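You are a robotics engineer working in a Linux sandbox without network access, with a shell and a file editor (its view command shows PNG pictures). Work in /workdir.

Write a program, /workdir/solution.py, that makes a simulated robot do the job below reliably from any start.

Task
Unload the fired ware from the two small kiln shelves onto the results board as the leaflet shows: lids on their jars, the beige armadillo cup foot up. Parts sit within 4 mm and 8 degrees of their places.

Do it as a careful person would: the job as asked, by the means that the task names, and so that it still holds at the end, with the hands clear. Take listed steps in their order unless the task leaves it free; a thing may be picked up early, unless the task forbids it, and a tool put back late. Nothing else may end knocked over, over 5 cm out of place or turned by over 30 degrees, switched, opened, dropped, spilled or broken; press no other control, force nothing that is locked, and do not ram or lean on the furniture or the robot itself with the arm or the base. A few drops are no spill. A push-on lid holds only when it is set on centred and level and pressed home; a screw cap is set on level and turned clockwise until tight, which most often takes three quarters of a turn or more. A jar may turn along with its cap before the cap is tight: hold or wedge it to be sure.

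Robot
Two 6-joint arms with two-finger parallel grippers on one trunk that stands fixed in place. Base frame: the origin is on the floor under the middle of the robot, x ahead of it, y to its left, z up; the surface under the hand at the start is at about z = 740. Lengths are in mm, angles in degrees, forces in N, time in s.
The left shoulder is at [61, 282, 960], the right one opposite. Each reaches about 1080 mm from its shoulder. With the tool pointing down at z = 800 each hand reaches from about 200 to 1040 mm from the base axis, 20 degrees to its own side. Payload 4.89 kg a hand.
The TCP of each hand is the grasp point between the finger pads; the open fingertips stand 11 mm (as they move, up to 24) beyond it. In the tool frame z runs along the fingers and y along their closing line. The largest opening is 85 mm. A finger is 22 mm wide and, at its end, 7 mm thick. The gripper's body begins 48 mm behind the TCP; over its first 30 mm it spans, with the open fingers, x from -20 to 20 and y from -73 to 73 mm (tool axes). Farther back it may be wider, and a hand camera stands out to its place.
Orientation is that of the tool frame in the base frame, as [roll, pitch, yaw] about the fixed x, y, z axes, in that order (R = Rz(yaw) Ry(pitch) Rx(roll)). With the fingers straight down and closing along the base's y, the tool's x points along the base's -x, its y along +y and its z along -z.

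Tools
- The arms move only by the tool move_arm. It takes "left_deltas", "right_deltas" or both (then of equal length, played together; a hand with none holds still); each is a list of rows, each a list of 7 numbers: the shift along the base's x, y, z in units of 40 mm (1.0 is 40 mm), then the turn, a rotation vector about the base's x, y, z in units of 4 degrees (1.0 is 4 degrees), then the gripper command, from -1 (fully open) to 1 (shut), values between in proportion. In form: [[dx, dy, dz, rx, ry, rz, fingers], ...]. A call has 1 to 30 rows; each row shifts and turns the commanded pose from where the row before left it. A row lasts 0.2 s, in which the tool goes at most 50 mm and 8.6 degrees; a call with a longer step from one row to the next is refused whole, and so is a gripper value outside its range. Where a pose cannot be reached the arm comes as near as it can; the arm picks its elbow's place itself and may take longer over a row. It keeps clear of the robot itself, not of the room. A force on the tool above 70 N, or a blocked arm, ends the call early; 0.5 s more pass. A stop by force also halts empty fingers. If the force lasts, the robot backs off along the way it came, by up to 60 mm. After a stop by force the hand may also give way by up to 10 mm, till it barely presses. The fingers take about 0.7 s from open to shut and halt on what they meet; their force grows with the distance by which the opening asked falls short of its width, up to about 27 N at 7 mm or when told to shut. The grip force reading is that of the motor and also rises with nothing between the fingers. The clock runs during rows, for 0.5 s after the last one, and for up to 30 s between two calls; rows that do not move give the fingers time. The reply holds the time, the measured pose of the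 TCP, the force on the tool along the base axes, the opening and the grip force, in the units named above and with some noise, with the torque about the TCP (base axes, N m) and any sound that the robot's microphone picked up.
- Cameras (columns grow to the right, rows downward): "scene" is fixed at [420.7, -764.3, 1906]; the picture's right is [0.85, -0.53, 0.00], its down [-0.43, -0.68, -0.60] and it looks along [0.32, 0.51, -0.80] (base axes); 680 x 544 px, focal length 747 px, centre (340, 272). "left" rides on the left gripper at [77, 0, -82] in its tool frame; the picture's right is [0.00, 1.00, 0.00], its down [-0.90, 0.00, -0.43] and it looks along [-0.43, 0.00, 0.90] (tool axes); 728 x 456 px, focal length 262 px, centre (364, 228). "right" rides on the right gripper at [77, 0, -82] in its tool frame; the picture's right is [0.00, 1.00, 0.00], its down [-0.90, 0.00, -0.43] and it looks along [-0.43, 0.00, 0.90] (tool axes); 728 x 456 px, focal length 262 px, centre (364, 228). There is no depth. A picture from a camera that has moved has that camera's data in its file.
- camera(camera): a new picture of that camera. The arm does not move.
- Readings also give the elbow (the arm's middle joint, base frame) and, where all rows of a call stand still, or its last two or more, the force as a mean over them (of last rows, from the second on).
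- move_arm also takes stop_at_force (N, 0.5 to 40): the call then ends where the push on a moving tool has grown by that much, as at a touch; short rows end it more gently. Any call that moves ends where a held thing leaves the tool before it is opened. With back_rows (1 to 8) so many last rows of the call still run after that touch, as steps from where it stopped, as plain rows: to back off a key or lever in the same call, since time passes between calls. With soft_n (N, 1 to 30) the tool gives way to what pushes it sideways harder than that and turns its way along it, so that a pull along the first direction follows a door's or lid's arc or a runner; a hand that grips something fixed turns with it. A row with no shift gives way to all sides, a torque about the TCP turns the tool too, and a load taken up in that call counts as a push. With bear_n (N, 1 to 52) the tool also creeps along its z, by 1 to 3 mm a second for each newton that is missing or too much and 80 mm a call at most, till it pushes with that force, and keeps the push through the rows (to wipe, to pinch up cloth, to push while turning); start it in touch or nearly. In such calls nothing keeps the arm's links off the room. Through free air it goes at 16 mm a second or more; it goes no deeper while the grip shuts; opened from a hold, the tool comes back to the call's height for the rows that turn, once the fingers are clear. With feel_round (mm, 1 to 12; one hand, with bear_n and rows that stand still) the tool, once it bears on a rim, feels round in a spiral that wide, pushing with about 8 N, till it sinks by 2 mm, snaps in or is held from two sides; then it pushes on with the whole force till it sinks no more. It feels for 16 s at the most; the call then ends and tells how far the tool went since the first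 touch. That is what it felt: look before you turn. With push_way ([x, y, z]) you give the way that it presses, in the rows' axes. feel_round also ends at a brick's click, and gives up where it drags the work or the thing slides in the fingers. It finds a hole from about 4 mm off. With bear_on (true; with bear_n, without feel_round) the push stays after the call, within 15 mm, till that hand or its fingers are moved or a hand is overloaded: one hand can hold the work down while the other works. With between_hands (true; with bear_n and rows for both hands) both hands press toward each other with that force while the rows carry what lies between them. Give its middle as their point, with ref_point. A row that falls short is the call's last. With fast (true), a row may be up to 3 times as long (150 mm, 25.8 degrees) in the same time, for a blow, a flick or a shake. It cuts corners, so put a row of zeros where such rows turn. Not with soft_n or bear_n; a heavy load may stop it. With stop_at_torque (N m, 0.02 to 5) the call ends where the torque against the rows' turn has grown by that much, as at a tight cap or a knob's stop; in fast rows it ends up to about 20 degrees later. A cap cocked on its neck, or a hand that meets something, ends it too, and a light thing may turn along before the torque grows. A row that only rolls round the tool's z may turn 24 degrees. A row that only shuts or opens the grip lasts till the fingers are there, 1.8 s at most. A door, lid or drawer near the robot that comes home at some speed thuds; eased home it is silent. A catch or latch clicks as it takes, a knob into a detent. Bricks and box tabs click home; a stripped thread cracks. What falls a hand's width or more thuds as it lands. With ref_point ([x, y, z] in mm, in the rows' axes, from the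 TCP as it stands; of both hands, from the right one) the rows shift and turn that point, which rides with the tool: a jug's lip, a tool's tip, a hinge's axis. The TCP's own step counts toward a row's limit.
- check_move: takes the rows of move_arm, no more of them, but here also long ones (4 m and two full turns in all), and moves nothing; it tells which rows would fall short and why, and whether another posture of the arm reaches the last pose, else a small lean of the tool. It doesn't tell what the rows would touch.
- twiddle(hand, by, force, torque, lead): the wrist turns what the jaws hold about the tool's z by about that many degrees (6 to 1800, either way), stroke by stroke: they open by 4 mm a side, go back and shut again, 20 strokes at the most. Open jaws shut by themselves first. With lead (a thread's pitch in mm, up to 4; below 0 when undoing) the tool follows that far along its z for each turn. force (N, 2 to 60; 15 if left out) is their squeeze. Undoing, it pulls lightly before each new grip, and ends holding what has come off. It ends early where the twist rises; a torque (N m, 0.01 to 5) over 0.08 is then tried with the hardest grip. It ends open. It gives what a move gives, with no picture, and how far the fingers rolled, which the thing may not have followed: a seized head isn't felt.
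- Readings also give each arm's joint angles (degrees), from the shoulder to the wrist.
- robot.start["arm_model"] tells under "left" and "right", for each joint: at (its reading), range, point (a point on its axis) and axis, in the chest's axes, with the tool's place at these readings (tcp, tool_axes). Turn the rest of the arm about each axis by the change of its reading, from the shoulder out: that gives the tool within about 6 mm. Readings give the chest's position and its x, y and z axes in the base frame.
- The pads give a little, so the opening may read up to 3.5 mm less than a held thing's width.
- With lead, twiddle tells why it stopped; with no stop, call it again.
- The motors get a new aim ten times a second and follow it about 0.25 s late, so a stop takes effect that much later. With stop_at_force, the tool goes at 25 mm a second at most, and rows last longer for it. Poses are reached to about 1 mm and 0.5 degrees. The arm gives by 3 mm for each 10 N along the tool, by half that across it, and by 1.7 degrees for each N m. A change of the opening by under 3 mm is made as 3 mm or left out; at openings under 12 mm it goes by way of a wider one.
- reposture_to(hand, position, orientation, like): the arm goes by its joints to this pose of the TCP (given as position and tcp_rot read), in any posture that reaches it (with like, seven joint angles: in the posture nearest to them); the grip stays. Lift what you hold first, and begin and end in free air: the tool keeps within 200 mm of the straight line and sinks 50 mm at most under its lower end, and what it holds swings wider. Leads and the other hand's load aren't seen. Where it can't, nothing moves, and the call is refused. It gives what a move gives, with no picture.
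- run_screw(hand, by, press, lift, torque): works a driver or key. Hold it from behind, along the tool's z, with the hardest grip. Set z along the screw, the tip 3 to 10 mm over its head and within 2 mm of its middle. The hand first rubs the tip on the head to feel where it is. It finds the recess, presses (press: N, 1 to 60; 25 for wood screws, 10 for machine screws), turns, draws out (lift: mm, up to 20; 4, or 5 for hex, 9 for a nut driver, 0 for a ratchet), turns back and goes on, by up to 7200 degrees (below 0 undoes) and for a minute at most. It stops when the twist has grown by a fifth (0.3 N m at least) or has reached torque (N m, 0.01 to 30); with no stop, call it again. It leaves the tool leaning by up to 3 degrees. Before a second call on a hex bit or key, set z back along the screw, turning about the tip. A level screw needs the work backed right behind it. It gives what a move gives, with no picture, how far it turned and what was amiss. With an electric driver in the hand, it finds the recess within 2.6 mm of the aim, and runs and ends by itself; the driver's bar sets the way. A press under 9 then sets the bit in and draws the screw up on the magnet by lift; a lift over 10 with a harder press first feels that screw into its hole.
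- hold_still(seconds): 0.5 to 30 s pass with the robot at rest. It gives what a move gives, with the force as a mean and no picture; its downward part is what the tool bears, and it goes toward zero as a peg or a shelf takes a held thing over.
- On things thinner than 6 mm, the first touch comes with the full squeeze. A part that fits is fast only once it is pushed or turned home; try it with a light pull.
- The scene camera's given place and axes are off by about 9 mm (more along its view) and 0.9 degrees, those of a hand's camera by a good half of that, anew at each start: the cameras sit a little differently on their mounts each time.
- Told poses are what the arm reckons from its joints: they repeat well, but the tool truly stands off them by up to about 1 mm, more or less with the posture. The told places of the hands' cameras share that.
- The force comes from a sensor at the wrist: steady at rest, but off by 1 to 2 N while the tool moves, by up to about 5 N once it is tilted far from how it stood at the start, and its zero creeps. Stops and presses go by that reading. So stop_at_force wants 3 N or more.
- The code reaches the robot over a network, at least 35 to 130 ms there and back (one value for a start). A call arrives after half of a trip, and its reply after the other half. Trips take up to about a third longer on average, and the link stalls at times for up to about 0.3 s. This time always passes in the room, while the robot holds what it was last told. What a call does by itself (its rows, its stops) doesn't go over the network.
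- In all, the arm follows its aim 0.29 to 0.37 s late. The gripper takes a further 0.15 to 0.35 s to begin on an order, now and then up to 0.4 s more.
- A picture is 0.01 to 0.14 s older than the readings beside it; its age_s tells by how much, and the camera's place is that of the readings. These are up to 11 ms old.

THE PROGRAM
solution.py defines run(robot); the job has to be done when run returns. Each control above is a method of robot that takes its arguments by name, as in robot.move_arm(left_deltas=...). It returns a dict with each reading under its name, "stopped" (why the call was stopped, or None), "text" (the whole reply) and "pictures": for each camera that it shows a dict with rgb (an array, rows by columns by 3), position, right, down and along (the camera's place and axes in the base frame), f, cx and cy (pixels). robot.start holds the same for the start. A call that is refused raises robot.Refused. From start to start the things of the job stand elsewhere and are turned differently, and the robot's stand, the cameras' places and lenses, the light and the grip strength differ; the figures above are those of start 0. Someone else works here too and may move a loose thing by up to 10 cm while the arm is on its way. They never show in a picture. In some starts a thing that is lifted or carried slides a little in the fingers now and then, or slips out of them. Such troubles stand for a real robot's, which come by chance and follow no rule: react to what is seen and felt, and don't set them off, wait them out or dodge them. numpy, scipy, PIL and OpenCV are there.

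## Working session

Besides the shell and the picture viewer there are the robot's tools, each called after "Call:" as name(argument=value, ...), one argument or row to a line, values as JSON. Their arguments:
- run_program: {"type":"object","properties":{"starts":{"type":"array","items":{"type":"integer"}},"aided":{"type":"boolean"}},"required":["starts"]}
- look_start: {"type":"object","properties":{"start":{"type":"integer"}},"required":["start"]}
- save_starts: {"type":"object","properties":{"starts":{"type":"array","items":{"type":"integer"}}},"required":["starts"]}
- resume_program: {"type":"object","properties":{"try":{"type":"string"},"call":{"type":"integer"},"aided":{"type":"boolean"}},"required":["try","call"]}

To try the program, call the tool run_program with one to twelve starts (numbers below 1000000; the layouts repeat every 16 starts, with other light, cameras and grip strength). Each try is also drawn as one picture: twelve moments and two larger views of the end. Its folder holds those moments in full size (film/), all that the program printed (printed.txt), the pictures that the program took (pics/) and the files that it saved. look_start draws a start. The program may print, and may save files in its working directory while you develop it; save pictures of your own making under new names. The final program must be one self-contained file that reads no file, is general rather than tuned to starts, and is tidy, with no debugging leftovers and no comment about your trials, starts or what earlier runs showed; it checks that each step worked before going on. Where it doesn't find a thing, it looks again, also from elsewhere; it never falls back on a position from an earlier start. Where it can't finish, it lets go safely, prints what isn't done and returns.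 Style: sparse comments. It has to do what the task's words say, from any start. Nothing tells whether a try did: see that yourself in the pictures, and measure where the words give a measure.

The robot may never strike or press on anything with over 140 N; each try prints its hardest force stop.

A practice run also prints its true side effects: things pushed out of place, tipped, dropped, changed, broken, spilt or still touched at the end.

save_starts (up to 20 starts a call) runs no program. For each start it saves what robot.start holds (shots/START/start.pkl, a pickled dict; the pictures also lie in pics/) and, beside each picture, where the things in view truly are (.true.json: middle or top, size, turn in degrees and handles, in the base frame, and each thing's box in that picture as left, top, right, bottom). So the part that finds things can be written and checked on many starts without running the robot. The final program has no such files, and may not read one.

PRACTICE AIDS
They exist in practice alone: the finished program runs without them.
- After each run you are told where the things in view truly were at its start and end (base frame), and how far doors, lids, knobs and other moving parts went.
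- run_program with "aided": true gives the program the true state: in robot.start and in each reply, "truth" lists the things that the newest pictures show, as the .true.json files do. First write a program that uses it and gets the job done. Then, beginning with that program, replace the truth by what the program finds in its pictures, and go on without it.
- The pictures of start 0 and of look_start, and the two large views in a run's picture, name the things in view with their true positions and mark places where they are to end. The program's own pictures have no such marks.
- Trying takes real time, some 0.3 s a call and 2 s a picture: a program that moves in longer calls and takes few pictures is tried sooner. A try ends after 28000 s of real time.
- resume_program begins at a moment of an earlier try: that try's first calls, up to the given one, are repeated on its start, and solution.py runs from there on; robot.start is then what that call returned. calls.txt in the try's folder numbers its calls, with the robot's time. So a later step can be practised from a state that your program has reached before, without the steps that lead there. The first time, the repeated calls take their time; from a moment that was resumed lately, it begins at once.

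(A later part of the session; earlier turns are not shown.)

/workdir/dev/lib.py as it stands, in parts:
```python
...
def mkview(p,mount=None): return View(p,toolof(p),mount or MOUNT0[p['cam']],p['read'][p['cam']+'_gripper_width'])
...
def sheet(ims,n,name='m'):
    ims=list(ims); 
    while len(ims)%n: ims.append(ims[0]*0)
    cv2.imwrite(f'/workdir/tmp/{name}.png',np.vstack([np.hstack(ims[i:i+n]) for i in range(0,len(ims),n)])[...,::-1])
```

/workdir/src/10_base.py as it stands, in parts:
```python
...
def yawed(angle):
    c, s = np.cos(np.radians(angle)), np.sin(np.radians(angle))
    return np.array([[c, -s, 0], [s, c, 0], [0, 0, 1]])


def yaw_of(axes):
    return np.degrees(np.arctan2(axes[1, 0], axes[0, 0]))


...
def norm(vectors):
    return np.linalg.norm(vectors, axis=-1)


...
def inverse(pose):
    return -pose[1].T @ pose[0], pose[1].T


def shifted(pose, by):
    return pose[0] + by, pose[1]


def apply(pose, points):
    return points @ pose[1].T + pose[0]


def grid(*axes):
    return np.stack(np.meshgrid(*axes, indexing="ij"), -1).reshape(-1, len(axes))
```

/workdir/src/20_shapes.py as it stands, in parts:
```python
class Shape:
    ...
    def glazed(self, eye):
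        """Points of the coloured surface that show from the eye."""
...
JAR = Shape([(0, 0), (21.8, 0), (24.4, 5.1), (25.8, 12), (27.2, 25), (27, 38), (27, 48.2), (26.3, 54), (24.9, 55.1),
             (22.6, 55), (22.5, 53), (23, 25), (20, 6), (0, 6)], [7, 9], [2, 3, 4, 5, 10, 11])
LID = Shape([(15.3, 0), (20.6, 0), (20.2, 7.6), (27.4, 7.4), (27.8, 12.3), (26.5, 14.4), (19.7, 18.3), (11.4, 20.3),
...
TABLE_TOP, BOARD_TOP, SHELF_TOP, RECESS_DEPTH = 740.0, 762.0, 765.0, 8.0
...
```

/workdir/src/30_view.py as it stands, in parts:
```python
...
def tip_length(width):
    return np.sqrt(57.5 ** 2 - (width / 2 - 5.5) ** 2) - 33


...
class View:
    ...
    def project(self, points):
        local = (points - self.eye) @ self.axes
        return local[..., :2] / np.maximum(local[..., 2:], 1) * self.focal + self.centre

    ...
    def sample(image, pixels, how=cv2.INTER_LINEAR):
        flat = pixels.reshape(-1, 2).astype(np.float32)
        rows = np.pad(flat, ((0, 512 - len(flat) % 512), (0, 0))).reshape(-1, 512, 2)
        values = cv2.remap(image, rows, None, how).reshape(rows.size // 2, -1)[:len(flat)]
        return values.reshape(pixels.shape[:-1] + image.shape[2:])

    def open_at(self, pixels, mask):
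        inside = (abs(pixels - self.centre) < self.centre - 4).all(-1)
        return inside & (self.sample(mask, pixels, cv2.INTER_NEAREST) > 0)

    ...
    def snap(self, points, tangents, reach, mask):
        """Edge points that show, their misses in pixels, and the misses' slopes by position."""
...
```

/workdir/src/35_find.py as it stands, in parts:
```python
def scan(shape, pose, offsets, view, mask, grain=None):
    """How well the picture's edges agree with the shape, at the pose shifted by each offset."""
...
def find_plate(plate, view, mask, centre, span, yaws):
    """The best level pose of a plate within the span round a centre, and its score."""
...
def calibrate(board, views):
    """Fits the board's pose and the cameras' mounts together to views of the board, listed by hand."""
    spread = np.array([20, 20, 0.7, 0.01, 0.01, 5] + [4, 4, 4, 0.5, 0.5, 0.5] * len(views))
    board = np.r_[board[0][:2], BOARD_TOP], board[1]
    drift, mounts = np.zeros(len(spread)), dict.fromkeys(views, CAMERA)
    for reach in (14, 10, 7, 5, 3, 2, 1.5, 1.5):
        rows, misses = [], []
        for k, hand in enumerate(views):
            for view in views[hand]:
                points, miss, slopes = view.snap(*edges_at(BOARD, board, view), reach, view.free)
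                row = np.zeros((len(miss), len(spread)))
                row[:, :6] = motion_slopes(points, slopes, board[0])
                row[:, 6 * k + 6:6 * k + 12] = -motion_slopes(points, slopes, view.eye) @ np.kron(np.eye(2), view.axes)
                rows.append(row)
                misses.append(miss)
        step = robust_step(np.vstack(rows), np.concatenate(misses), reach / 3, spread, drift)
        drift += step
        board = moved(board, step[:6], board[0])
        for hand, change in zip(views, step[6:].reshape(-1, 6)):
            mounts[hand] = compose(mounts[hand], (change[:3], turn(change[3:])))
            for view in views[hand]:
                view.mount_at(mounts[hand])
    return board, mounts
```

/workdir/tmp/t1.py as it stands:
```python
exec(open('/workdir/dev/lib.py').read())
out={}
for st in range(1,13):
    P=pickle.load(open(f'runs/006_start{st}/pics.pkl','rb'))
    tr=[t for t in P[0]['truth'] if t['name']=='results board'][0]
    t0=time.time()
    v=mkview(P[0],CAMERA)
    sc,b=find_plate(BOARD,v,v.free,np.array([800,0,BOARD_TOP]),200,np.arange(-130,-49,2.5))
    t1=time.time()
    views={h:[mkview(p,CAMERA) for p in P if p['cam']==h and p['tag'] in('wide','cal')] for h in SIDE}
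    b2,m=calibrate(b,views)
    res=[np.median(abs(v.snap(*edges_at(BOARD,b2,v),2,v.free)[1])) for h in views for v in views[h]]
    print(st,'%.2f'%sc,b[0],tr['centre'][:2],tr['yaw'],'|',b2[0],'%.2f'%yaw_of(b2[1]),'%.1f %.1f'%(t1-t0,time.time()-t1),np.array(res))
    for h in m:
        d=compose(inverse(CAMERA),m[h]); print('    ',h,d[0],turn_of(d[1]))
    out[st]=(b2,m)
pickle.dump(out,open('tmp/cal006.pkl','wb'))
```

View /workdir/tmp/m.png

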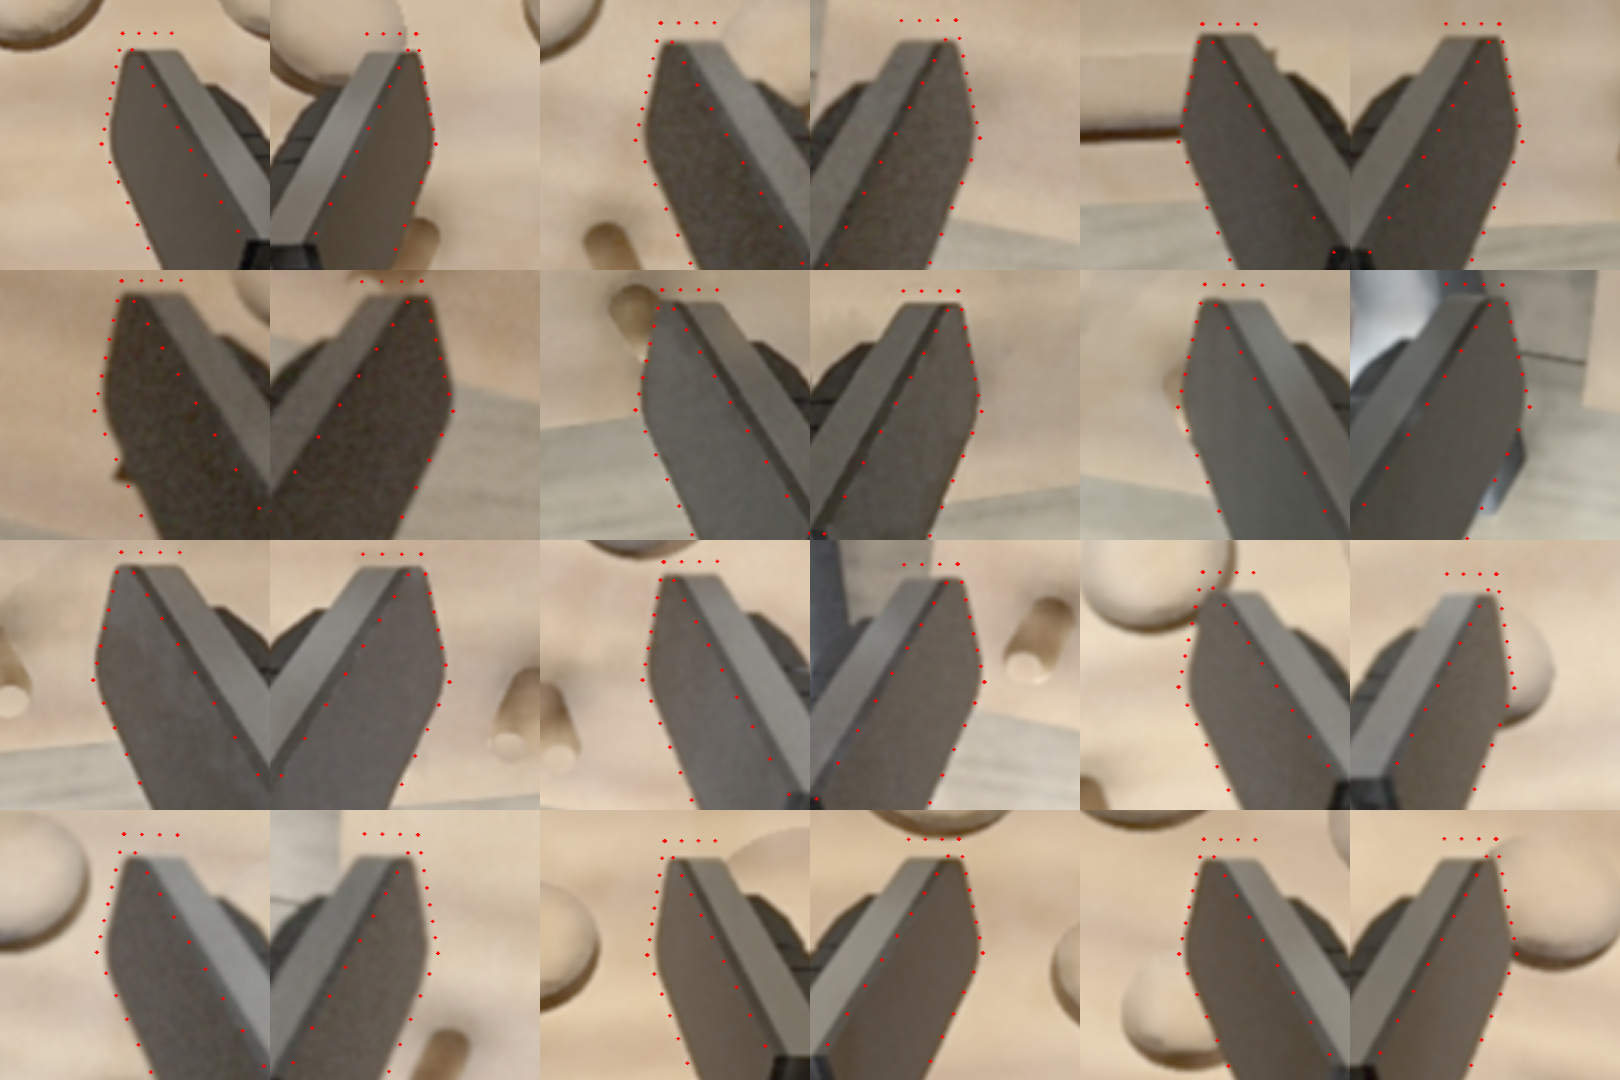

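```bash
cd /workdir; sed -i 's/spread = np.array(\[20, 20, 0.7, 0.01, 0.01, 5\] + \[4, 4, 4, 0.5, 0.5, 0.5\]/spread = np.array([20, 20, 0.03, 0.01, 0.01, 5] + [4, 4, 6, 0.5, 0.5, 0.5]/' src/35_find.py; python3 tmp/t1.py | grep '|' | cut -c1-110
cat > tmp/t3.py <<'E'
exec(open('/workdir/dev/lib.py').read())
C=pickle.load(open('tmp/cal006.pkl','rb')); A=[]
for st in range(1,13):
  P=pickle.load(open(f'runs/006_start{st}/pics.pkl','rb'))
  for ii in ((1,4),(8,11)):
   o=[]
   for i in ii:
    p=P[i]; v=mkview(p,C[st][1][p['cam']]); w=85; r=[]
    for s in(1,-1):
        z=tip_length(w)-3; y=s*w/2
        for a,b in (([-11,y,z-4],[-11,y,z-25]),([-8,y,z],[8,y,z]),([11,y+s*1.5,z],[11,y+s*6,z])):
            pts=apply(v.tool,np.linspace(a,b,10)); t=np.tile(norm(pts[1]-pts[0])**-1*(pts[1]-pts[0]),(10,1))
            r.append(np.median(v.snap(pts,t,4,v.free*0+1)[1]))
    o.append(r)
   print(st,p['cam'],np.array(o).ravel()); A.append(np.mean(o,0))
print(np.mean(A,0),np.std(A,0))
E
python3 tmp/t3.py
```

```text
1 0.84 [809.27 -52.69 755.68] [812.0, -52.0] -94.0 | [812.46 -51.92 762.01] -94.34 1.1 0.5 [0.25 0.25 0.5  0.5
2 0.80 [843.31  42.21 768.17] [839.0, 44.0] -98.0 | [839.2   44.18 762.02] -98.11 1.1 0.6 [0.25 0.25 0.25 0.25
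3 0.82 [786.77 -18.44 767.32] [787.0, -17.0] -102.0 | [787.07 -17.41 762.  ] -101.48 1.1 0.5 [0.25 0.5  0.5  0
4 0.81 [846.75  12.32 762.28] [849.0, 12.0] -97.0 | [849.35  11.81 761.97] -96.98 1.1 0.5 [0.25 0.5  0.5  0.5 
5 0.85 [ 846.77 -106.37  765.43] [851.0, -104.0] -91.0 | [ 850.43 -104.19  761.98] -90.69 1.0 0.5 [0.25 0.25 0
6 0.81 [843.79  72.88 755.17] [840.0, 73.0] -90.0 | [839.79  73.31 761.98] -89.79 1.1 0.5 [0.25 0.25 0.25 0.5 
7 0.83 [756.46 -17.55 757.07] [763.0, -23.0] -93.0 | [763.25 -23.55 762.01] -92.97 1.1 0.5 [0.25 0.25 0.5  0.2
8 0.81 [848.34  46.79 768.51] [854.0, 41.0] -85.0 | [853.88  40.83 762.01] -85.36 1.1 0.4 [0.25 0.25 0.25 0.25
9 0.80 [857.19  54.03 764.48] [854.0, 50.0] -89.0 | [854.34  50.32 761.98] -89.38 1.0 0.4 [0.25 0.25 0.5  0.5 
10 0.86 [832.59 -77.   772.25] [833.0, -77.0] -94.0 | [833.45 -76.89 761.99] -93.69 1.0 0.5 [0.25 0.25 0.25 0.
11 0.78 [797.37 -77.92 755.26] [796.0, -67.0] -89.0 | [795.61 -66.53 762.01] -88.47 1.0 0.5 [0.25 0.5  0.5  0.
12 0.83 [861.07 -83.9  755.01] [859.0, -85.0] -85.0 | [859.37 -85.09 761.98] -85.30 1.0 0.5 [0.25 0.25 0.25 0.
1 right [ 1.25  1.62 -1.    0.5  -2.5   1.75  1.25  1.62 -1.    0.62 -2.5   1.75]
1 left [ 2.    1.75 -0.75 -0.25 -2.5   1.5   2.    1.75 -0.75 -0.25 -2.75  1.5 ]
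2 right [ 1.    2.75 -0.75 -0.25 -3.25  1.25  1.    2.75 -0.75 -0.25 -3.25  1.12]
2 left [ 0.5   2.75 -1.   -1.5  -1.88  1.75  0.25  2.75 -1.   -1.38 -1.88  1.  ]
3 right [ 1.5   2.5  -1.5   0.25 -3.25  1.    1.25  2.5  -0.5   0.25 -3.    1.  ]
3 left [ 0.75  1.5  -2.75 -0.25 -1.75  3.    0.75  1.25 -2.75  0.   -1.75  3.  ]
4 right [ 1.25  1.38 -1.62 -0.25 -1.5   3.25  1.25  1.25 -2.   -0.25 -1.5   2.5 ]
4 left [ 1.5   1.5  -2.25  0.   -3.    3.    1.5   1.5  -2.25  0.   -3.   -0.5 ]
5 right [ 1.25  2.5  -1.    0.   -3.12  0.75  1.25  2.5  -1.    0.   -3.12  0.75]
5 left [ 0.25  2.75 -2.25 -1.12 -3.    0.5   0.25  3.   -1.5  -0.88 -2.88 -0.25]
6 right [ 0.75  1.12 -2.75  1.25 -2.75  2.88  0.75  1.12 -1.75  1.25 -2.88  2.5 ]
6 left [ 0.75  0.5  -3.38  0.75 -2.25 -1.    0.75  0.5   2.25  0.75 -2.   -3.  ]
7 right [ 1.5   1.   -0.5   0.25 -3.25  1.    1.62  0.88 -0.5   0.25 -3.25  1.  ]
7 left [ 0.5   2.5  -1.75 -0.5  -2.25  1.    0.5   2.25 -1.75 -0.5  -2.25  1.  ]
8 right [ 1.5   2.38  0.    0.5  -2.75  0.25  1.5   2.38  0.    0.5  -2.75  0.5 ]
8 left [ 0.25  2.25  1.   -1.25 -1.5   0.5   0.25  2.12 -1.   -1.25 -1.5   1.62]
9 right [-0.25  1.88 -2.75 -0.5  -1.75  3.   -0.25  1.88 -2.75 -0.5  -1.75  2.12]
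9 left [ 0.12  2.75 -1.75 -1.25 -1.5   1.25  0.12  2.75 -1.75 -1.25 -1.5   1.25]
10 right [ 0.5   3.5  -0.5  -0.88 -3.5   0.25  0.5   3.62 -0.5  -0.75 -3.5   0.25]
10 left [ 1.    2.25 -1.   -0.25 -3.25  1.    1.    2.12 -1.   -0.5  -3.12  1.  ]
11 right [ 1.12  1.5  -2.25 -0.62 -1.25  2.38  1.    1.5  -2.25 -0.5  -1.12  2.  ]
11 left [ 1.    1.75 -2.   -1.5  -0.75  2.25  1.    1.75 -2.   -1.25 -1.    2.25]
12 right [ 1.    1.5  -1.62  0.5  -2.75  1.5   1.    1.5  -1.5   0.38 -2.75  1.5 ]
12 left [ 1.12  1.5  -1.    0.25 -2.88  1.25  1.25  1.5  -1.    0.25 -2.88  1.12]
[ 0.91  1.96 -1.34 -0.24 -2.42  1.3 ] [0.52 0.71 0.78 0.7  0.74 1.04]
```

```bash
cd /workdir; cat > tmp/t4.py <<'E'
exec(open('/workdir/dev/lib.py').read())
C=pickle.load(open('tmp/cal006.pkl','rb')); ims=[]
for st in (1,4,5,10):
  P=pickle.load(open(f'runs/006_start{st}/pics.pkl','rb'))
  for i in (5,12):
    p=P[i]; v=mkview(p,C[st][1][p['cam']]); s=SIDE[p['cam']]
    T=[t for t in p['truth'] if t['centre'][1]*s>150 and t['foot_top_z'][0]==765]
    c=np.mean([t['centre'] for t in T],0); c[2]=765; yaw=np.median([t['yaw'] for t in T]); 
    if st==1: print([(t['name'],t['yaw']) for t in T])
    g=grid(np.arange(200,-200,-1),np.arange(-200,200),[0])[:,[1,0,2]]
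    im=v.sample(v.rgb,v.project(apply((c,yawed(yaw)),g))).reshape(400,400,3).astype('u1').copy()
    for k in range(0,400,50): im[k,::5]=(255,0,0); im[::5,k]=(255,0,0)
    ims.append(im)
sheet(ims,4)
E
python3 tmp/t4.py
```

```text
[('armadillo cup', -80.0), ('armadillo cup', -80.0), ('spice jar lid', -170.0), ('spice jar', -80.0), ('spice jar', -80.0), ('posy vase', -80.0), ('draw ring', -80.0), ('draw ring', -80.0)]
[('armadillo cup', -93.0), ('armadillo cup', -93.0), ('spice jar', -93.0), ('spice jar lid', 177.0), ('spice jar lid', 177.0), ('posy vase', -93.0), ('draw ring', -93.0)]
```

View /workdir/tmp/m.png

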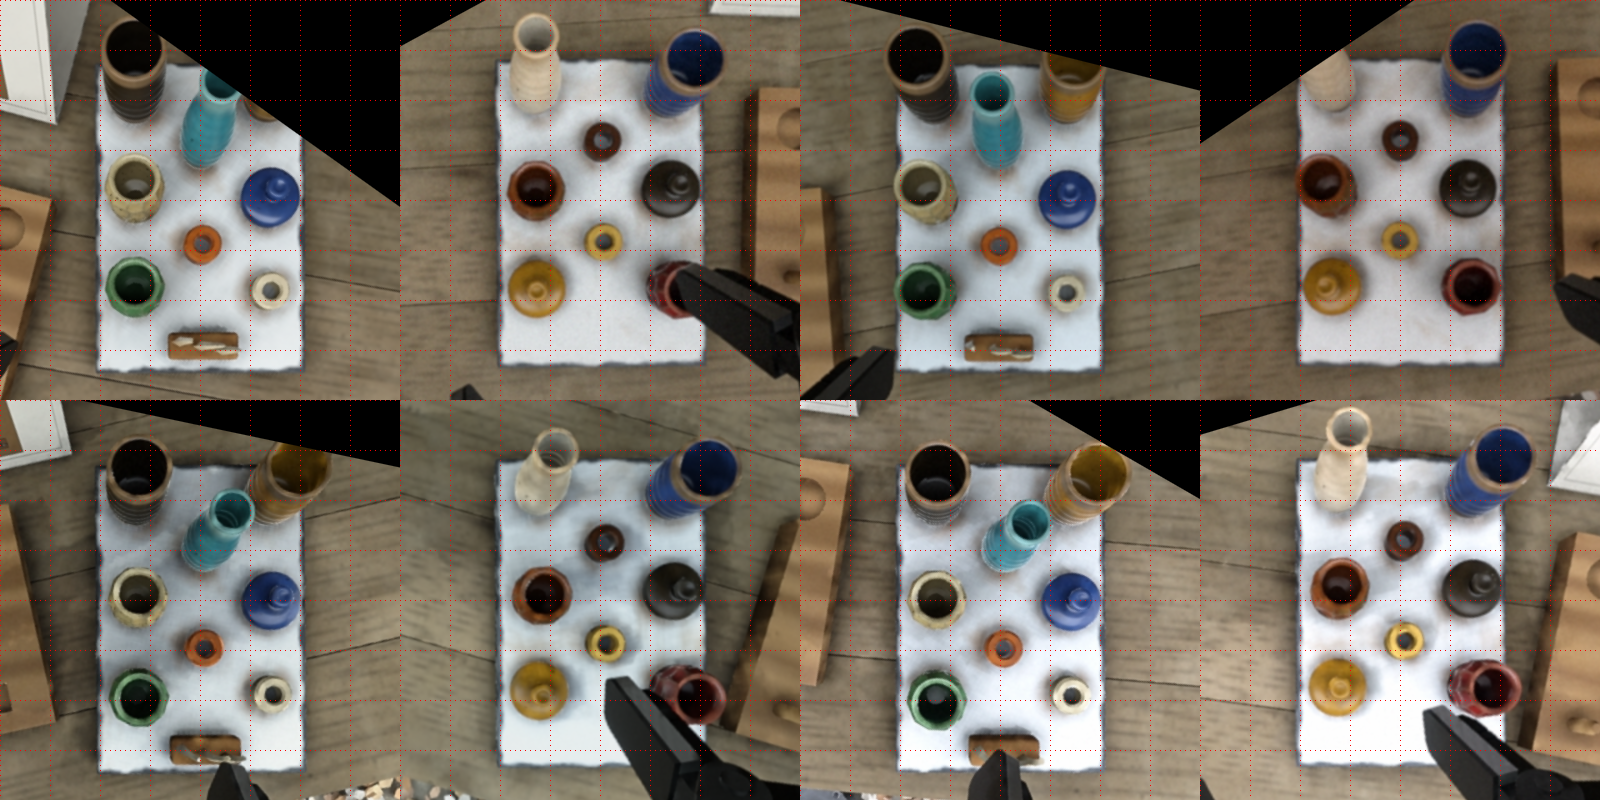

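```bash
cd /workdir; echo 'SHELF = Plate([], [(0, 0, 102, 152)])' >> src/20_shapes.py; cat > tmp/t5.py <<'E'
exec(open('/workdir/dev/lib.py').read())
C=pickle.load(open('tmp/cal006.pkl','rb')); S={}
for st in range(1,13):
  P=pickle.load(open(f'runs/006_start{st}/pics.pkl','rb'))
  for i0 in (0,7):
    h=P[i0]['cam']; s=SIDE[h]; o=[]
    for i in range(i0,i0+7):
        v=mkview(P[i],C[st][1][h]); px=v.project(apply(C[st][0],grid(np.arange(-190,190,10),np.arange(-100,100,10),[0])))
        ok=v.open_at(px,v.free); o.append(np.median(v.sample(v.rgb,px)[ok],0) if ok.sum()>20 else np.zeros(3))
    r=[]
    for i in (i0,i0+5):
        v=mkview(P[i],C[st][1][h]); t0=time.time()
        sc,b=find_plate(SHELF,v,v.free,np.array([850,370*s,SHELF_TOP]),170,np.arange(-130,-49,3)); r.append((sc,b))
    S[st,h]=b
    px=v.project(apply(b,grid(np.arange(-90,90,10),np.arange(-140,140,10),[0]))); ok=v.open_at(px,v.free); W=np.percentile(v.sample(v.rgb,px)[ok],70,axis=0)
    print(st,h[0],' '.join('%.2f %s %.0f'%(sc,b[0].round(),yaw_of(b[1])) for sc,b in r),'W',W.round(),np.array(o)[:,0].round(),(o[0]/o[0][0]))
pickle.dump(S,open('tmp/shelf006.pkl','wb'))
E
python3 tmp/t5.py
```

```text
1 r 0.90 [ 916. -408.  768.] -81 0.80 [ 916. -411.  764.] -80 W [189. 191. 192.] [144. 141. 149. 132. 148. 139. 127.] [1.   0.78 0.55]
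1 l 0.71 [823. 306. 764.] -92 0.73 [824. 305. 764.] -92 W [199. 202. 204.] [148. 149. 155. 147. 148. 137. 130.] [1.   0.77 0.54]
2 r 0.74 [ 842. -311.  767.] -86 0.69 [ 842. -313.  765.] -86 W [241. 238. 227.] [163. 167. 183. 171. 174. 189. 172.] [1.   0.75 0.5 ]
2 l 0.79 [916. 398. 766.] -93 0.85 [916. 399. 764.] -93 W [230. 231. 226.] [170. 180. 188. 175. 192. 172. 178.] [1.   0.77 0.51]
3 r 0.72 [ 780. -363.  767.] -88 0.72 [ 779. -366.  764.] -88 W [186. 200. 211.] [153. 140. 164. 164. 149. 138.   0.] [1.   0.82 0.61]
3 l 0.67 [771. 371. 764.] -92 0.75 [771. 371. 765.] -92 W [237. 232. 230.] [158. 152. 151. 170. 160. 160.   0.] [1.   0.75 0.52]
4 r 0.85 [ 872. -370.  768.] -101 0.74 [ 870. -371.  765.] -101 W [172. 180. 185.] [138. 122. 133. 130. 127. 124. 122.] [1.   0.79 0.54]
4 l 0.72 [858. 373. 767.] -99 0.76 [859. 376. 764.] -99 W [178. 176. 177.] [130. 116. 121. 114. 112. 124. 129.] [1.   0.74 0.48]
5 r 0.73 [ 805. -464.  768.] -103 0.71 [ 803. -468.  764.] -103 W [163. 170. 173.] [125. 128. 132. 129. 121. 121. 129.] [1.   0.8  0.54]
5 l 0.74 [819. 262. 764.] -73 0.67 [820. 261. 765.] -73 W [177. 187. 193.] [129. 139. 139. 127. 149. 122. 152.] [1.   0.82 0.57]
6 r 0.73 [ 791. -312.  764.] -87 0.67 [ 790. -310.  765.] -87 W [230. 216. 202.] [175. 160. 168. 167. 177. 170. 162.] [1.   0.71 0.43]
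6 l 0.65 [816. 427. 767.] -84 0.74 [816. 430. 763.] -83 W [229. 215. 202.] [150. 137. 165. 158. 162. 154. 150.] [1.   0.71 0.43]
7 r 0.75 [ 858. -428.  763.] -90 0.75 [ 857. -426.  764.] -90 W [192. 193. 186.] [154. 169. 169. 164. 170. 152.   0.] [1.   0.76 0.52]
7 l 0.71 [843. 329. 764.] -98 0.76 [843. 330. 763.] -98 W [216. 218. 218.] [165. 170. 172. 155. 177. 149.   0.] [1.   0.78 0.55]
8 r 0.73 [ 853. -328.  765.] -102 0.64 [ 852. -328.  764.] -102 W [200. 201. 197.] [144. 141. 141. 149. 145. 150. 136.] [1.   0.76 0.49]
8 l 0.72 [797. 422. 764.] -112 0.73 [798. 421. 765.] -112 W [199. 197. 192.] [147. 141. 142. 127. 136. 141. 135.] [1.   0.75 0.48]
9 r 0.74 [ 833. -329.  765.] -74 0.70 [ 833. -329.  764.] -74 W [164. 169. 165.] [122. 115. 129. 119. 127. 123. 131.] [1.   0.78 0.5 ]
9 l 0.69 [803. 393. 764.] -98 0.76 [803. 394. 764.] -98 W [188. 198. 192.] [133. 122. 127. 113. 130. 128. 116.] [1.   0.8  0.51]
10 r 0.74 [ 792. -450.  764.] -85 0.72 [ 791. -449.  764.] -85 W [201. 208. 215.] [167. 167. 158. 160. 152. 157. 166.] [1.   0.79 0.58]
10 l 0.74 [854. 281. 763.] -82 0.66 [855. 280. 765.] -81 W [228. 232. 238.] [154. 164. 166. 152. 172. 163. 152.] [1.   0.78 0.56]
11 r 0.87 [ 877. -432.  770.] -107 0.90 [ 877. -437.  765.] -107 W [211. 223. 231.] [167. 166. 178. 185. 184. 160. 162.] [1.   0.82 0.6 ]
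11 l 0.71 [839. 325. 765.] -102 0.75 [838. 326. 764.] -102 W [213. 224. 237.] [168. 150. 167. 162. 169. 161.   0.] [1.   0.81 0.61]
12 r 0.79 [ 869. -470.  768.] -78 0.80 [ 869. -476.  764.] -78 W [176. 189. 191.] [141. 126. 141. 135. 131. 132. 121.] [1.   0.81 0.56]
12 l 0.75 [804. 272. 764.] -101 0.75 [804. 271. 763.] -101 W [197. 204. 202.] [133. 128. 136. 133. 147. 135. 144.] [1.   0.78 0.51]
```

```bash
cd /workdir; cat >> dev/lib.py <<'E'
NAMES={'spice jar':['blue jar','black jar','amber jar'],'spice jar lid':['blue lid','black lid','amber lid'],'posy vase':['white vase','teal vase'],'armadillo cup':['green cup','rust cup','red cup','beige cup'],'draw ring':['cream ring','yellow ring','orange ring']}
KIND={'jar':JAR,'lid':LID,'vase':VASE,'cup':CUP,'ring':RING,'pack':PACK}
LAYOUT={'left':{'blue jar':(66,110),'white vase':(-66,110),'dark ring':(0,71),'black lid':(66,24),'rust cup':(-66,24),'yellow ring':(0,-29),'red cup':(66,-72),'amber lid':(-66,-72)},
'right':{'black jar':(-66,116),'amber jar':(66,116),'teal vase':(0,71),'beige cup':(-66,22),'blue lid':(66,20),'orange ring':(0,-28),'green cup':(-66,-70),'cream ring':(66,-70),'cone pack':(0,-125)}}
E
cat > tmp/t6.py <<'E'
exec(open('/workdir/dev/lib.py').read())
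C=pickle.load(open('tmp/cal006.pkl','rb')); S=pickle.load(open('tmp/shelf006.pkl','rb')); col={}; TR={}
for st in range(1,13):
  P=pickle.load(open(f'runs/006_start{st}/pics.pkl','rb'))
  for i0 in (0,7):
    h=P[i0]['cam']; s=SIDE[h]
    v=mkview(P[i0],C[st][1][h]); px=v.project(apply(C[st][0],grid(np.arange(-190,190,10),np.arange(-100,100,10),[0])))
    W=np.median(v.sample(v.rgb,px)[v.open_at(px,v.free)],0)/[.74,.57,.39]
    V=[mkview(P[i],C[st][1][h]) for i in (i0+5,i0+6)]
    for n,uv in LAYOUT[h].items():
        sh=KIND[n.split()[1]]; p=apply(S[st,h],np.r_[uv,0]); p[2]=765; pose=(p,S[st,h][1])
        off=grid(np.arange(-16,17,2),np.arange(-16,17,2),[0]); sc=sum(scan(sh,pose,off,v,v.free) for v in V); pose=shifted(pose,off[sc.argmax()])
        pose=fit(sh,pose,[(v,v.free) for v in V],[3,3,.1,.1,.1,3 if sh is PACK else .1]); TR[st,n]=pose
        T=np.array([t['centre'][:2] for t in P[i0+5]['truth']+P[i0+6]['truth']]); e=norm(T-pose[0][:2]).min()
        for v in V:
            g=apply(pose,sh.glazed(apply(inverse(pose),v.eye))); px=v.project(g); ok=v.open_at(px,v.free)
            if ok.mean()>.8: col.setdefault(n,[]).append(np.r_[np.median(v.sample(v.rgb,px)[ok],0)/W,scan(sh,pose,np.zeros((1,3)),v,v.free),e])
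pickle.dump(TR,open('tmp/parts006.pkl','wb'))
for n in sorted(col,key=lambda n:n.split()[::-1]):
    a=np.array(col[n]); L=np.log(a[:,:3]+.05); m=L.mean(1); 
    print('%-12s'%n,len(a),np.median(a[:,:3],0),'lum sd %.2f'%m.std(),'chroma sd',(L-m[:,None]).std(0),'score',np.percentile(a[:,3],[0,50]),'err',np.percentile(a[:,4],[50,100]))
E
python3 tmp/t6.py
```

```text
beige cup    19 [0.74 0.68 0.5 ] lum sd 0.08 chroma sd [0.02 0.01 0.02] score [0.79 0.84] err [0.54 1.07]
green cup    20 [0.4  0.5  0.38] lum sd 0.13 chroma sd [0.02 0.03 0.02] score [0.65 0.88] err [0.44 4.17]
red cup      16 [0.58 0.36 0.31] lum sd 0.14 chroma sd [0.09 0.02 0.07] score [0.65 0.9 ] err [0.82 1.47]
rust cup     23 [0.52 0.33 0.21] lum sd 0.08 chroma sd [0.06 0.02 0.08] score [0.81 0.88] err [0.22 0.88]
amber jar    20 [0.46 0.35 0.2 ] lum sd 0.32 chroma sd [0.13 0.08 0.21] score [0.63 0.77] err [0.89 1.89]
black jar    21 [0.21 0.2  0.17] lum sd 0.46 chroma sd [0.05 0.01 0.05] score [0.75 0.82] err [0.71 2.42]
blue jar     23 [0.24 0.3  0.43] lum sd 0.41 chroma sd [0.07 0.02 0.07] score [0.71 0.76] err [0.75 1.78]
amber lid    19 [0.75 0.55 0.25] lum sd 0.09 chroma sd [0.04 0.02 0.06] score [0.59 0.68] err [0.61 2.29]
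black lid    18 [0.26 0.23 0.21] lum sd 0.13 chroma sd [0.02 0.01 0.03] score [0.62 0.73] err [0.53 1.29]
blue lid     24 [0.25 0.34 0.53] lum sd 0.10 chroma sd [0.05 0.02 0.05] score [0.6  0.73] err [0.55 1.17]
cone pack    16 [0.59 0.43 0.26] lum sd 0.16 chroma sd [0.06 0.02 0.06] score [0.58 0.88] err [83.52 84.35]
cream ring   19 [1.02 0.98 0.83] lum sd 0.08 chroma sd [0.01 0.01 0.02] score [0.58 0.69] err [0.56 2.99]
dark ring    22 [0.32 0.2  0.14] lum sd 0.09 chroma sd [0.03 0.01 0.03] score [0.65 0.81] err [80.11 80.43]
orange ring  22 [0.8  0.45 0.24] lum sd 0.14 chroma sd [0.08 0.03 0.11] score [0.75 0.82] err [0.58 0.91]
yellow ring  23 [0.94 0.76 0.4 ] lum sd 0.09 chroma sd [0.02 0.01 0.04] score [0.76 0.84] err [0.4 0.7]
teal vase    24 [0.38 0.58 0.6 ] lum sd 0.10 chroma sd [0.05 0.02 0.04] score [0.63 0.72] err [1.39 2.44]
white vase   21 [0.85 0.77 0.64] lum sd 0.09 chroma sd [0.01 0.01 0.02] score [0.53 0.64] err [0.59 0.98]
```

```bash
cd /workdir; sed -i 's/\[7, 9\], \[2, 3, 4, 5, 10, 11\])/[7, 9], [3, 4, 10, 11, 12])/' src/20_shapes.py; cat > tmp/t7.py <<'E'
exec(open('/workdir/dev/lib.py').read())
C=pickle.load(open('tmp/cal006.pkl','rb')); TR=pickle.load(open('tmp/parts006.pkl','rb')); col={}
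B=np.array([[1,-1,0],[1,1,-2],[1,1,1]])/np.array([[2**.5],[6**.5],[3]])
for st in range(1,13):
  P=pickle.load(open(f'runs/006_start{st}/pics.pkl','rb'))
  for i0 in (0,7):
    h=P[i0]['cam']; s=SIDE[h]
    v=mkview(P[i0],C[st][1][h]); px=v.project(apply(C[st][0],grid(np.arange(-190,190,10),np.arange(-100,100,10),[0])))
    W=np.median(v.sample(v.rgb,px)[v.open_at(px,v.free)],0)/[.74,.57,.39]
    V=[mkview(P[i],C[st][1][h]) for i in (i0,i0+5,i0+6)]
    for n,uv in LAYOUT[h].items():
        sh=KIND[n.split()[1]]; pose=TR[st,n]
        for v in V:
            g=apply(pose,sh.glazed(apply(inverse(pose),v.eye))); px=v.project(g); ok=v.open_at(px,v.free)
            if ok.mean()>.8:
                f=np.log(v.sample(v.rgb,px)[ok]/W+.04)@B.T
                k=f[:,2]<=np.median(f[:,2]) if sh is not JAR else f[:,2]<9
                col.setdefault(n,[]).append(np.median(f[k],0))
im=np.full((900,1500,3),255,'u1')
for n in sorted(col,key=lambda n:n.split()[::-1]):
    a=np.array(col[n]); m=np.median(a,0); u=m[:2]/norm(m[:2]); d=a-m
    print('%-12s'%n,len(a),m,'along %.2f perp %.3f lum %.2f'%((d[:,:2]@u).std(),(d[:,:2]@[u[1],-u[0]]).std(),d[:,2].std()),'max',abs(d[:,:2]@u).max().round(2),abs(d[:,:2]@[u[1],-u[0]]).max().round(2),abs(d[:,2]).max().round(2))
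    c=np.exp(np.linalg.solve(B,m*[1.5,1.5,.6])).clip(0,.85)*255
    for x in a: cv2.circle(im,(int(700+x[0]*700),int(550-x[1]*500)),4,c[::-1].tolist(),-1)
    cv2.putText(im,n,(int(730+m[0]*700),int(550-m[1]*500)),0,.5,(0,0,0))
cv2.imwrite('tmp/m.png',im)
E
python3 tmp/t7.py
```

```text
beige cup    31 [ 0.07  0.27 -0.56] along 0.03 perp 0.003 lum 0.12 max 0.05 0.01 0.38
green cup    32 [-0.19  0.16 -0.95] along 0.03 perp 0.023 lum 0.18 max 0.09 0.06 0.44
red cup      28 [ 0.39  0.33 -1.11] along 0.12 perp 0.017 lum 0.19 max 0.26 0.03 0.51
rust cup     35 [ 0.34  0.58 -1.14] along 0.11 perp 0.033 lum 0.08 max 0.27 0.06 0.18
amber jar    25 [ 0.23  0.72 -1.52] along 0.15 perp 0.033 lum 0.31 max 0.38 0.09 0.54
black jar    30 [ 0.06  0.12 -1.97] along 0.05 perp 0.012 lum 0.52 max 0.09 0.03 0.83
blue jar     33 [-0.11 -0.38 -1.49] along 0.10 perp 0.019 lum 0.41 max 0.25 0.05 0.99
amber lid    31 [ 0.22  1.03 -0.91] along 0.11 perp 0.018 lum 0.11 max 0.26 0.04 0.3
black lid    30 [ 0.09  0.22 -1.63] along 0.04 perp 0.009 lum 0.11 max 0.1 0.02 0.24
blue lid     36 [-0.25 -0.58 -1.16] along 0.06 perp 0.011 lum 0.07 max 0.14 0.03 0.22
cone pack    27 [ 0.22  0.48 -1.06] along 0.06 perp 0.010 lum 0.17 max 0.14 0.02 0.44
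cream ring   31 [ 0.04  0.15 -0.24] along 0.02 perp 0.004 lum 0.10 max 0.04 0.01 0.28
dark ring    33 [ 0.34  0.47 -1.48] along 0.06 perp 0.015 lum 0.11 max 0.18 0.05 0.3
orange ring  34 [ 0.4   0.77 -0.85] along 0.14 perp 0.038 lum 0.07 max 0.35 0.08 0.15
yellow ring  35 [ 0.14  0.57 -0.48] along 0.06 perp 0.009 lum 0.10 max 0.15 0.03 0.32
teal vase    34 [-0.38 -0.25 -0.81] along 0.08 perp 0.019 lum 0.14 max 0.21 0.03 0.28
white vase   28 [ 0.08  0.19 -0.37] along 0.02 perp 0.007 lum 0.12 max 0.05 0.01 0.24
```

View /workdir/tmp/m.png

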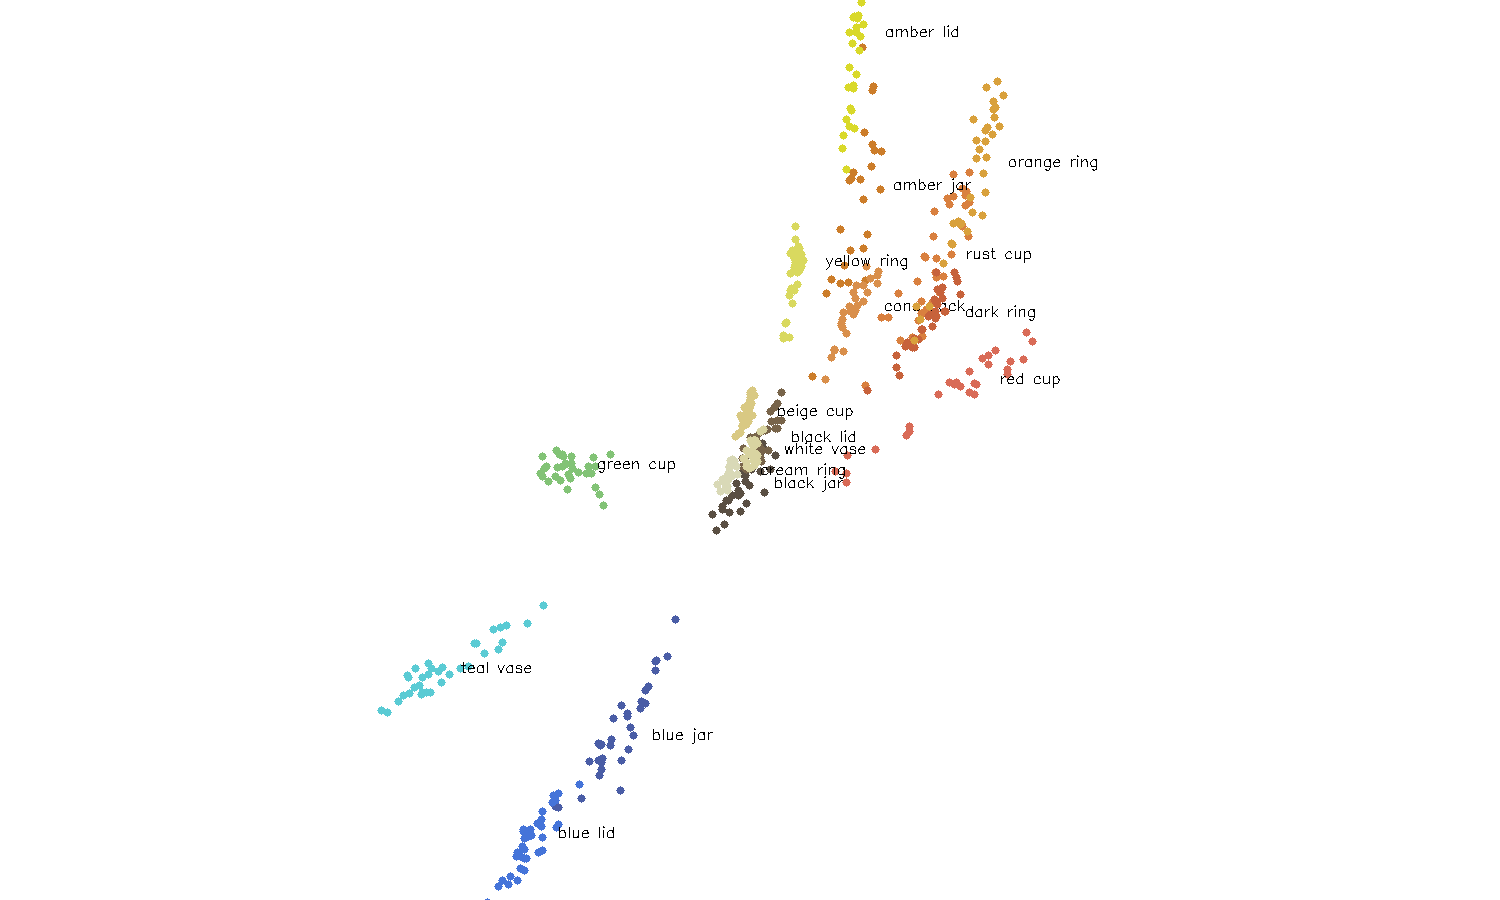

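```bash
cd /workdir; df -h . | tail -1; ls runs/006_start3 runs/006_start3/pics | head -40; cat runs/005_start0/printed.txt | grep -i -A3 stop | head -20; sed -i 's/k=f\[:,2\].*/k=f[:,2]<9/' tmp/t7.py; python3 tmp/t7.py
```

```text
/dev/vda        252G  2.1G   80G   3% /
runs/006_start3:
calls.txt
film
film.png
pics
pics.pkl
printed.txt
solution.py

runs/006_start3/pics:
000_left.json
000_left.png
000_right.json
000_right.png
000_scene.json
000_scene.png
005_right.json
005_right.png
007_right.json
007_right.png
010_right.json
010_right.png
012_right.json
012_right.png
015_right.json
015_right.png
017_right.json
017_right.png
019_right.json
019_right.png
023_left.json
023_left.png
025_left.json
025_left.png
028_left.json
028_left.png
030_left.json
030_left.png
033_left.json
033_left.png
down r [847.7, -414.7, 793.7] t 34.8 F [-0.1, 0.6, -0.1] w 35.5 26.7 stopped in row 1 (right hand): the force on the tool changed
wait r [847.7, -414.8, 793.7] t 35.8 F [-0.1, 0.6, -0.5] w 35.5 26.9 
cup r [800.5, -356.7, 797.9] t 45.1 F [-0.2, 0.8, -0.4] w 75.5 0.0 
shut r [800.4, -356.7, 798.0] t 47.1 F [-0.1, 0.5, -0.3] w 57.7 26.1 
--
down r [801.3, -357.3, 798.1] t 63.5 F [0.5, 0.1, 0.8] w 57.4 26.2 stopped in row 1 (right hand): the force on the tool changed
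wait r [801.3, -357.3, 798.1] t 64.6 F [0.4, 0.0, 0.0] w 57.4 26.0 
lid r [898.0, -474.7, 814.5] t 73.6 F [-0.2, 0.6, -0.3] w 37.7 0.1 
shut r [897.9, -474.7, 814.8] t 75.6 F [-0.5, -0.1, 0.8] w 20.7 26.7 
--
down r [898.2, -474.7, 816.6] t 92.8 F [-0.2, 0.1, 1.3] w 20.0 26.7 stopped in row 1 (right hand): the force on the tool changed
wait r [898.2, -474.7, 816.7] t 93.9 F [-0.8, -0.1, 0.4] w 20.0 27.0 
vase r [945.8, -408.0, 851.2] t 104.4 F [-0.3, -0.1, -0.2] w 45.9 0.1 
shut r [945.8, -408.0, 851.1] t 106.2 F [0.2, 0.2, -0.5] w 32.9 27.0 
--
down r [946.5, -408.6, 852.2] t 122.5 F [0.4, 0.5, 0.3] w 32.6 26.3 stopped in row 1 (right hand): the force on the tool changed
wait r [946.4, -408.6, 852.2] t 123.6 F [0.2, 0.2, -0.4] w 32.6 27.0 
jar r [999.3, -466.8, 821.2] t 132.5 F [-0.2, 0.0, -0.6] w 72.5 0.1 
shut r [999.2, -466.8, 821.1] t 134.5 F [-0.6, 0.4, -0.4] w 54.0 26.7 
--
beige cup    31 [ 0.06  0.24 -0.36] along 0.02 perp 0.003 lum 0.07 max 0.06 0.01 0.17
green cup    32 [-0.16  0.13 -0.69] along 0.03 perp 0.020 lum 0.13 max 0.09 0.04 0.35
red cup      28 [ 0.31  0.28 -0.81] along 0.09 perp 0.019 lum 0.11 max 0.21 0.04 0.24
rust cup     35 [ 0.28  0.44 -0.99] along 0.08 perp 0.024 lum 0.08 max 0.2 0.06 0.29
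amber jar    25 [ 0.23  0.72 -1.52] along 0.15 perp 0.033 lum 0.31 max 0.38 0.09 0.54
black jar    30 [ 0.06  0.12 -1.97] along 0.05 perp 0.012 lum 0.52 max 0.09 0.03 0.83
blue jar     33 [-0.11 -0.38 -1.49] along 0.10 perp 0.019 lum 0.41 max 0.25 0.05 0.99
amber lid    31 [ 0.19  0.71 -0.69] along 0.07 perp 0.013 lum 0.09 max 0.15 0.03 0.24
black lid    30 [ 0.06  0.12 -1.26] along 0.04 perp 0.007 lum 0.12 max 0.11 0.01 0.27
blue lid     36 [-0.17 -0.46 -0.91] along 0.07 perp 0.011 lum 0.09 max 0.14 0.03 0.27
cone pack    27 [ 0.18  0.36 -0.65] along 0.08 perp 0.012 lum 0.17 max 0.16 0.04 0.34
cream ring   31 [ 0.04  0.13 -0.01] along 0.02 perp 0.007 lum 0.07 max 0.07 0.03 0.16
dark ring    33 [ 0.27  0.37 -1.35] along 0.08 perp 0.016 lum 0.11 max 0.18 0.04 0.3
orange ring  34 [ 0.37  0.64 -0.73] along 0.11 perp 0.030 lum 0.13 max 0.27 0.06 0.34
yellow ring  35 [ 0.13  0.57 -0.33] along 0.03 perp 0.005 lum 0.08 max 0.06 0.01 0.18
teal vase    34 [-0.27 -0.17 -0.62] along 0.04 perp 0.016 lum 0.11 max 0.1 0.03 0.24
white vase   28 [ 0.07  0.17 -0.24] along 0.02 perp 0.006 lum 0.08 max 0.04 0.01 0.2
```

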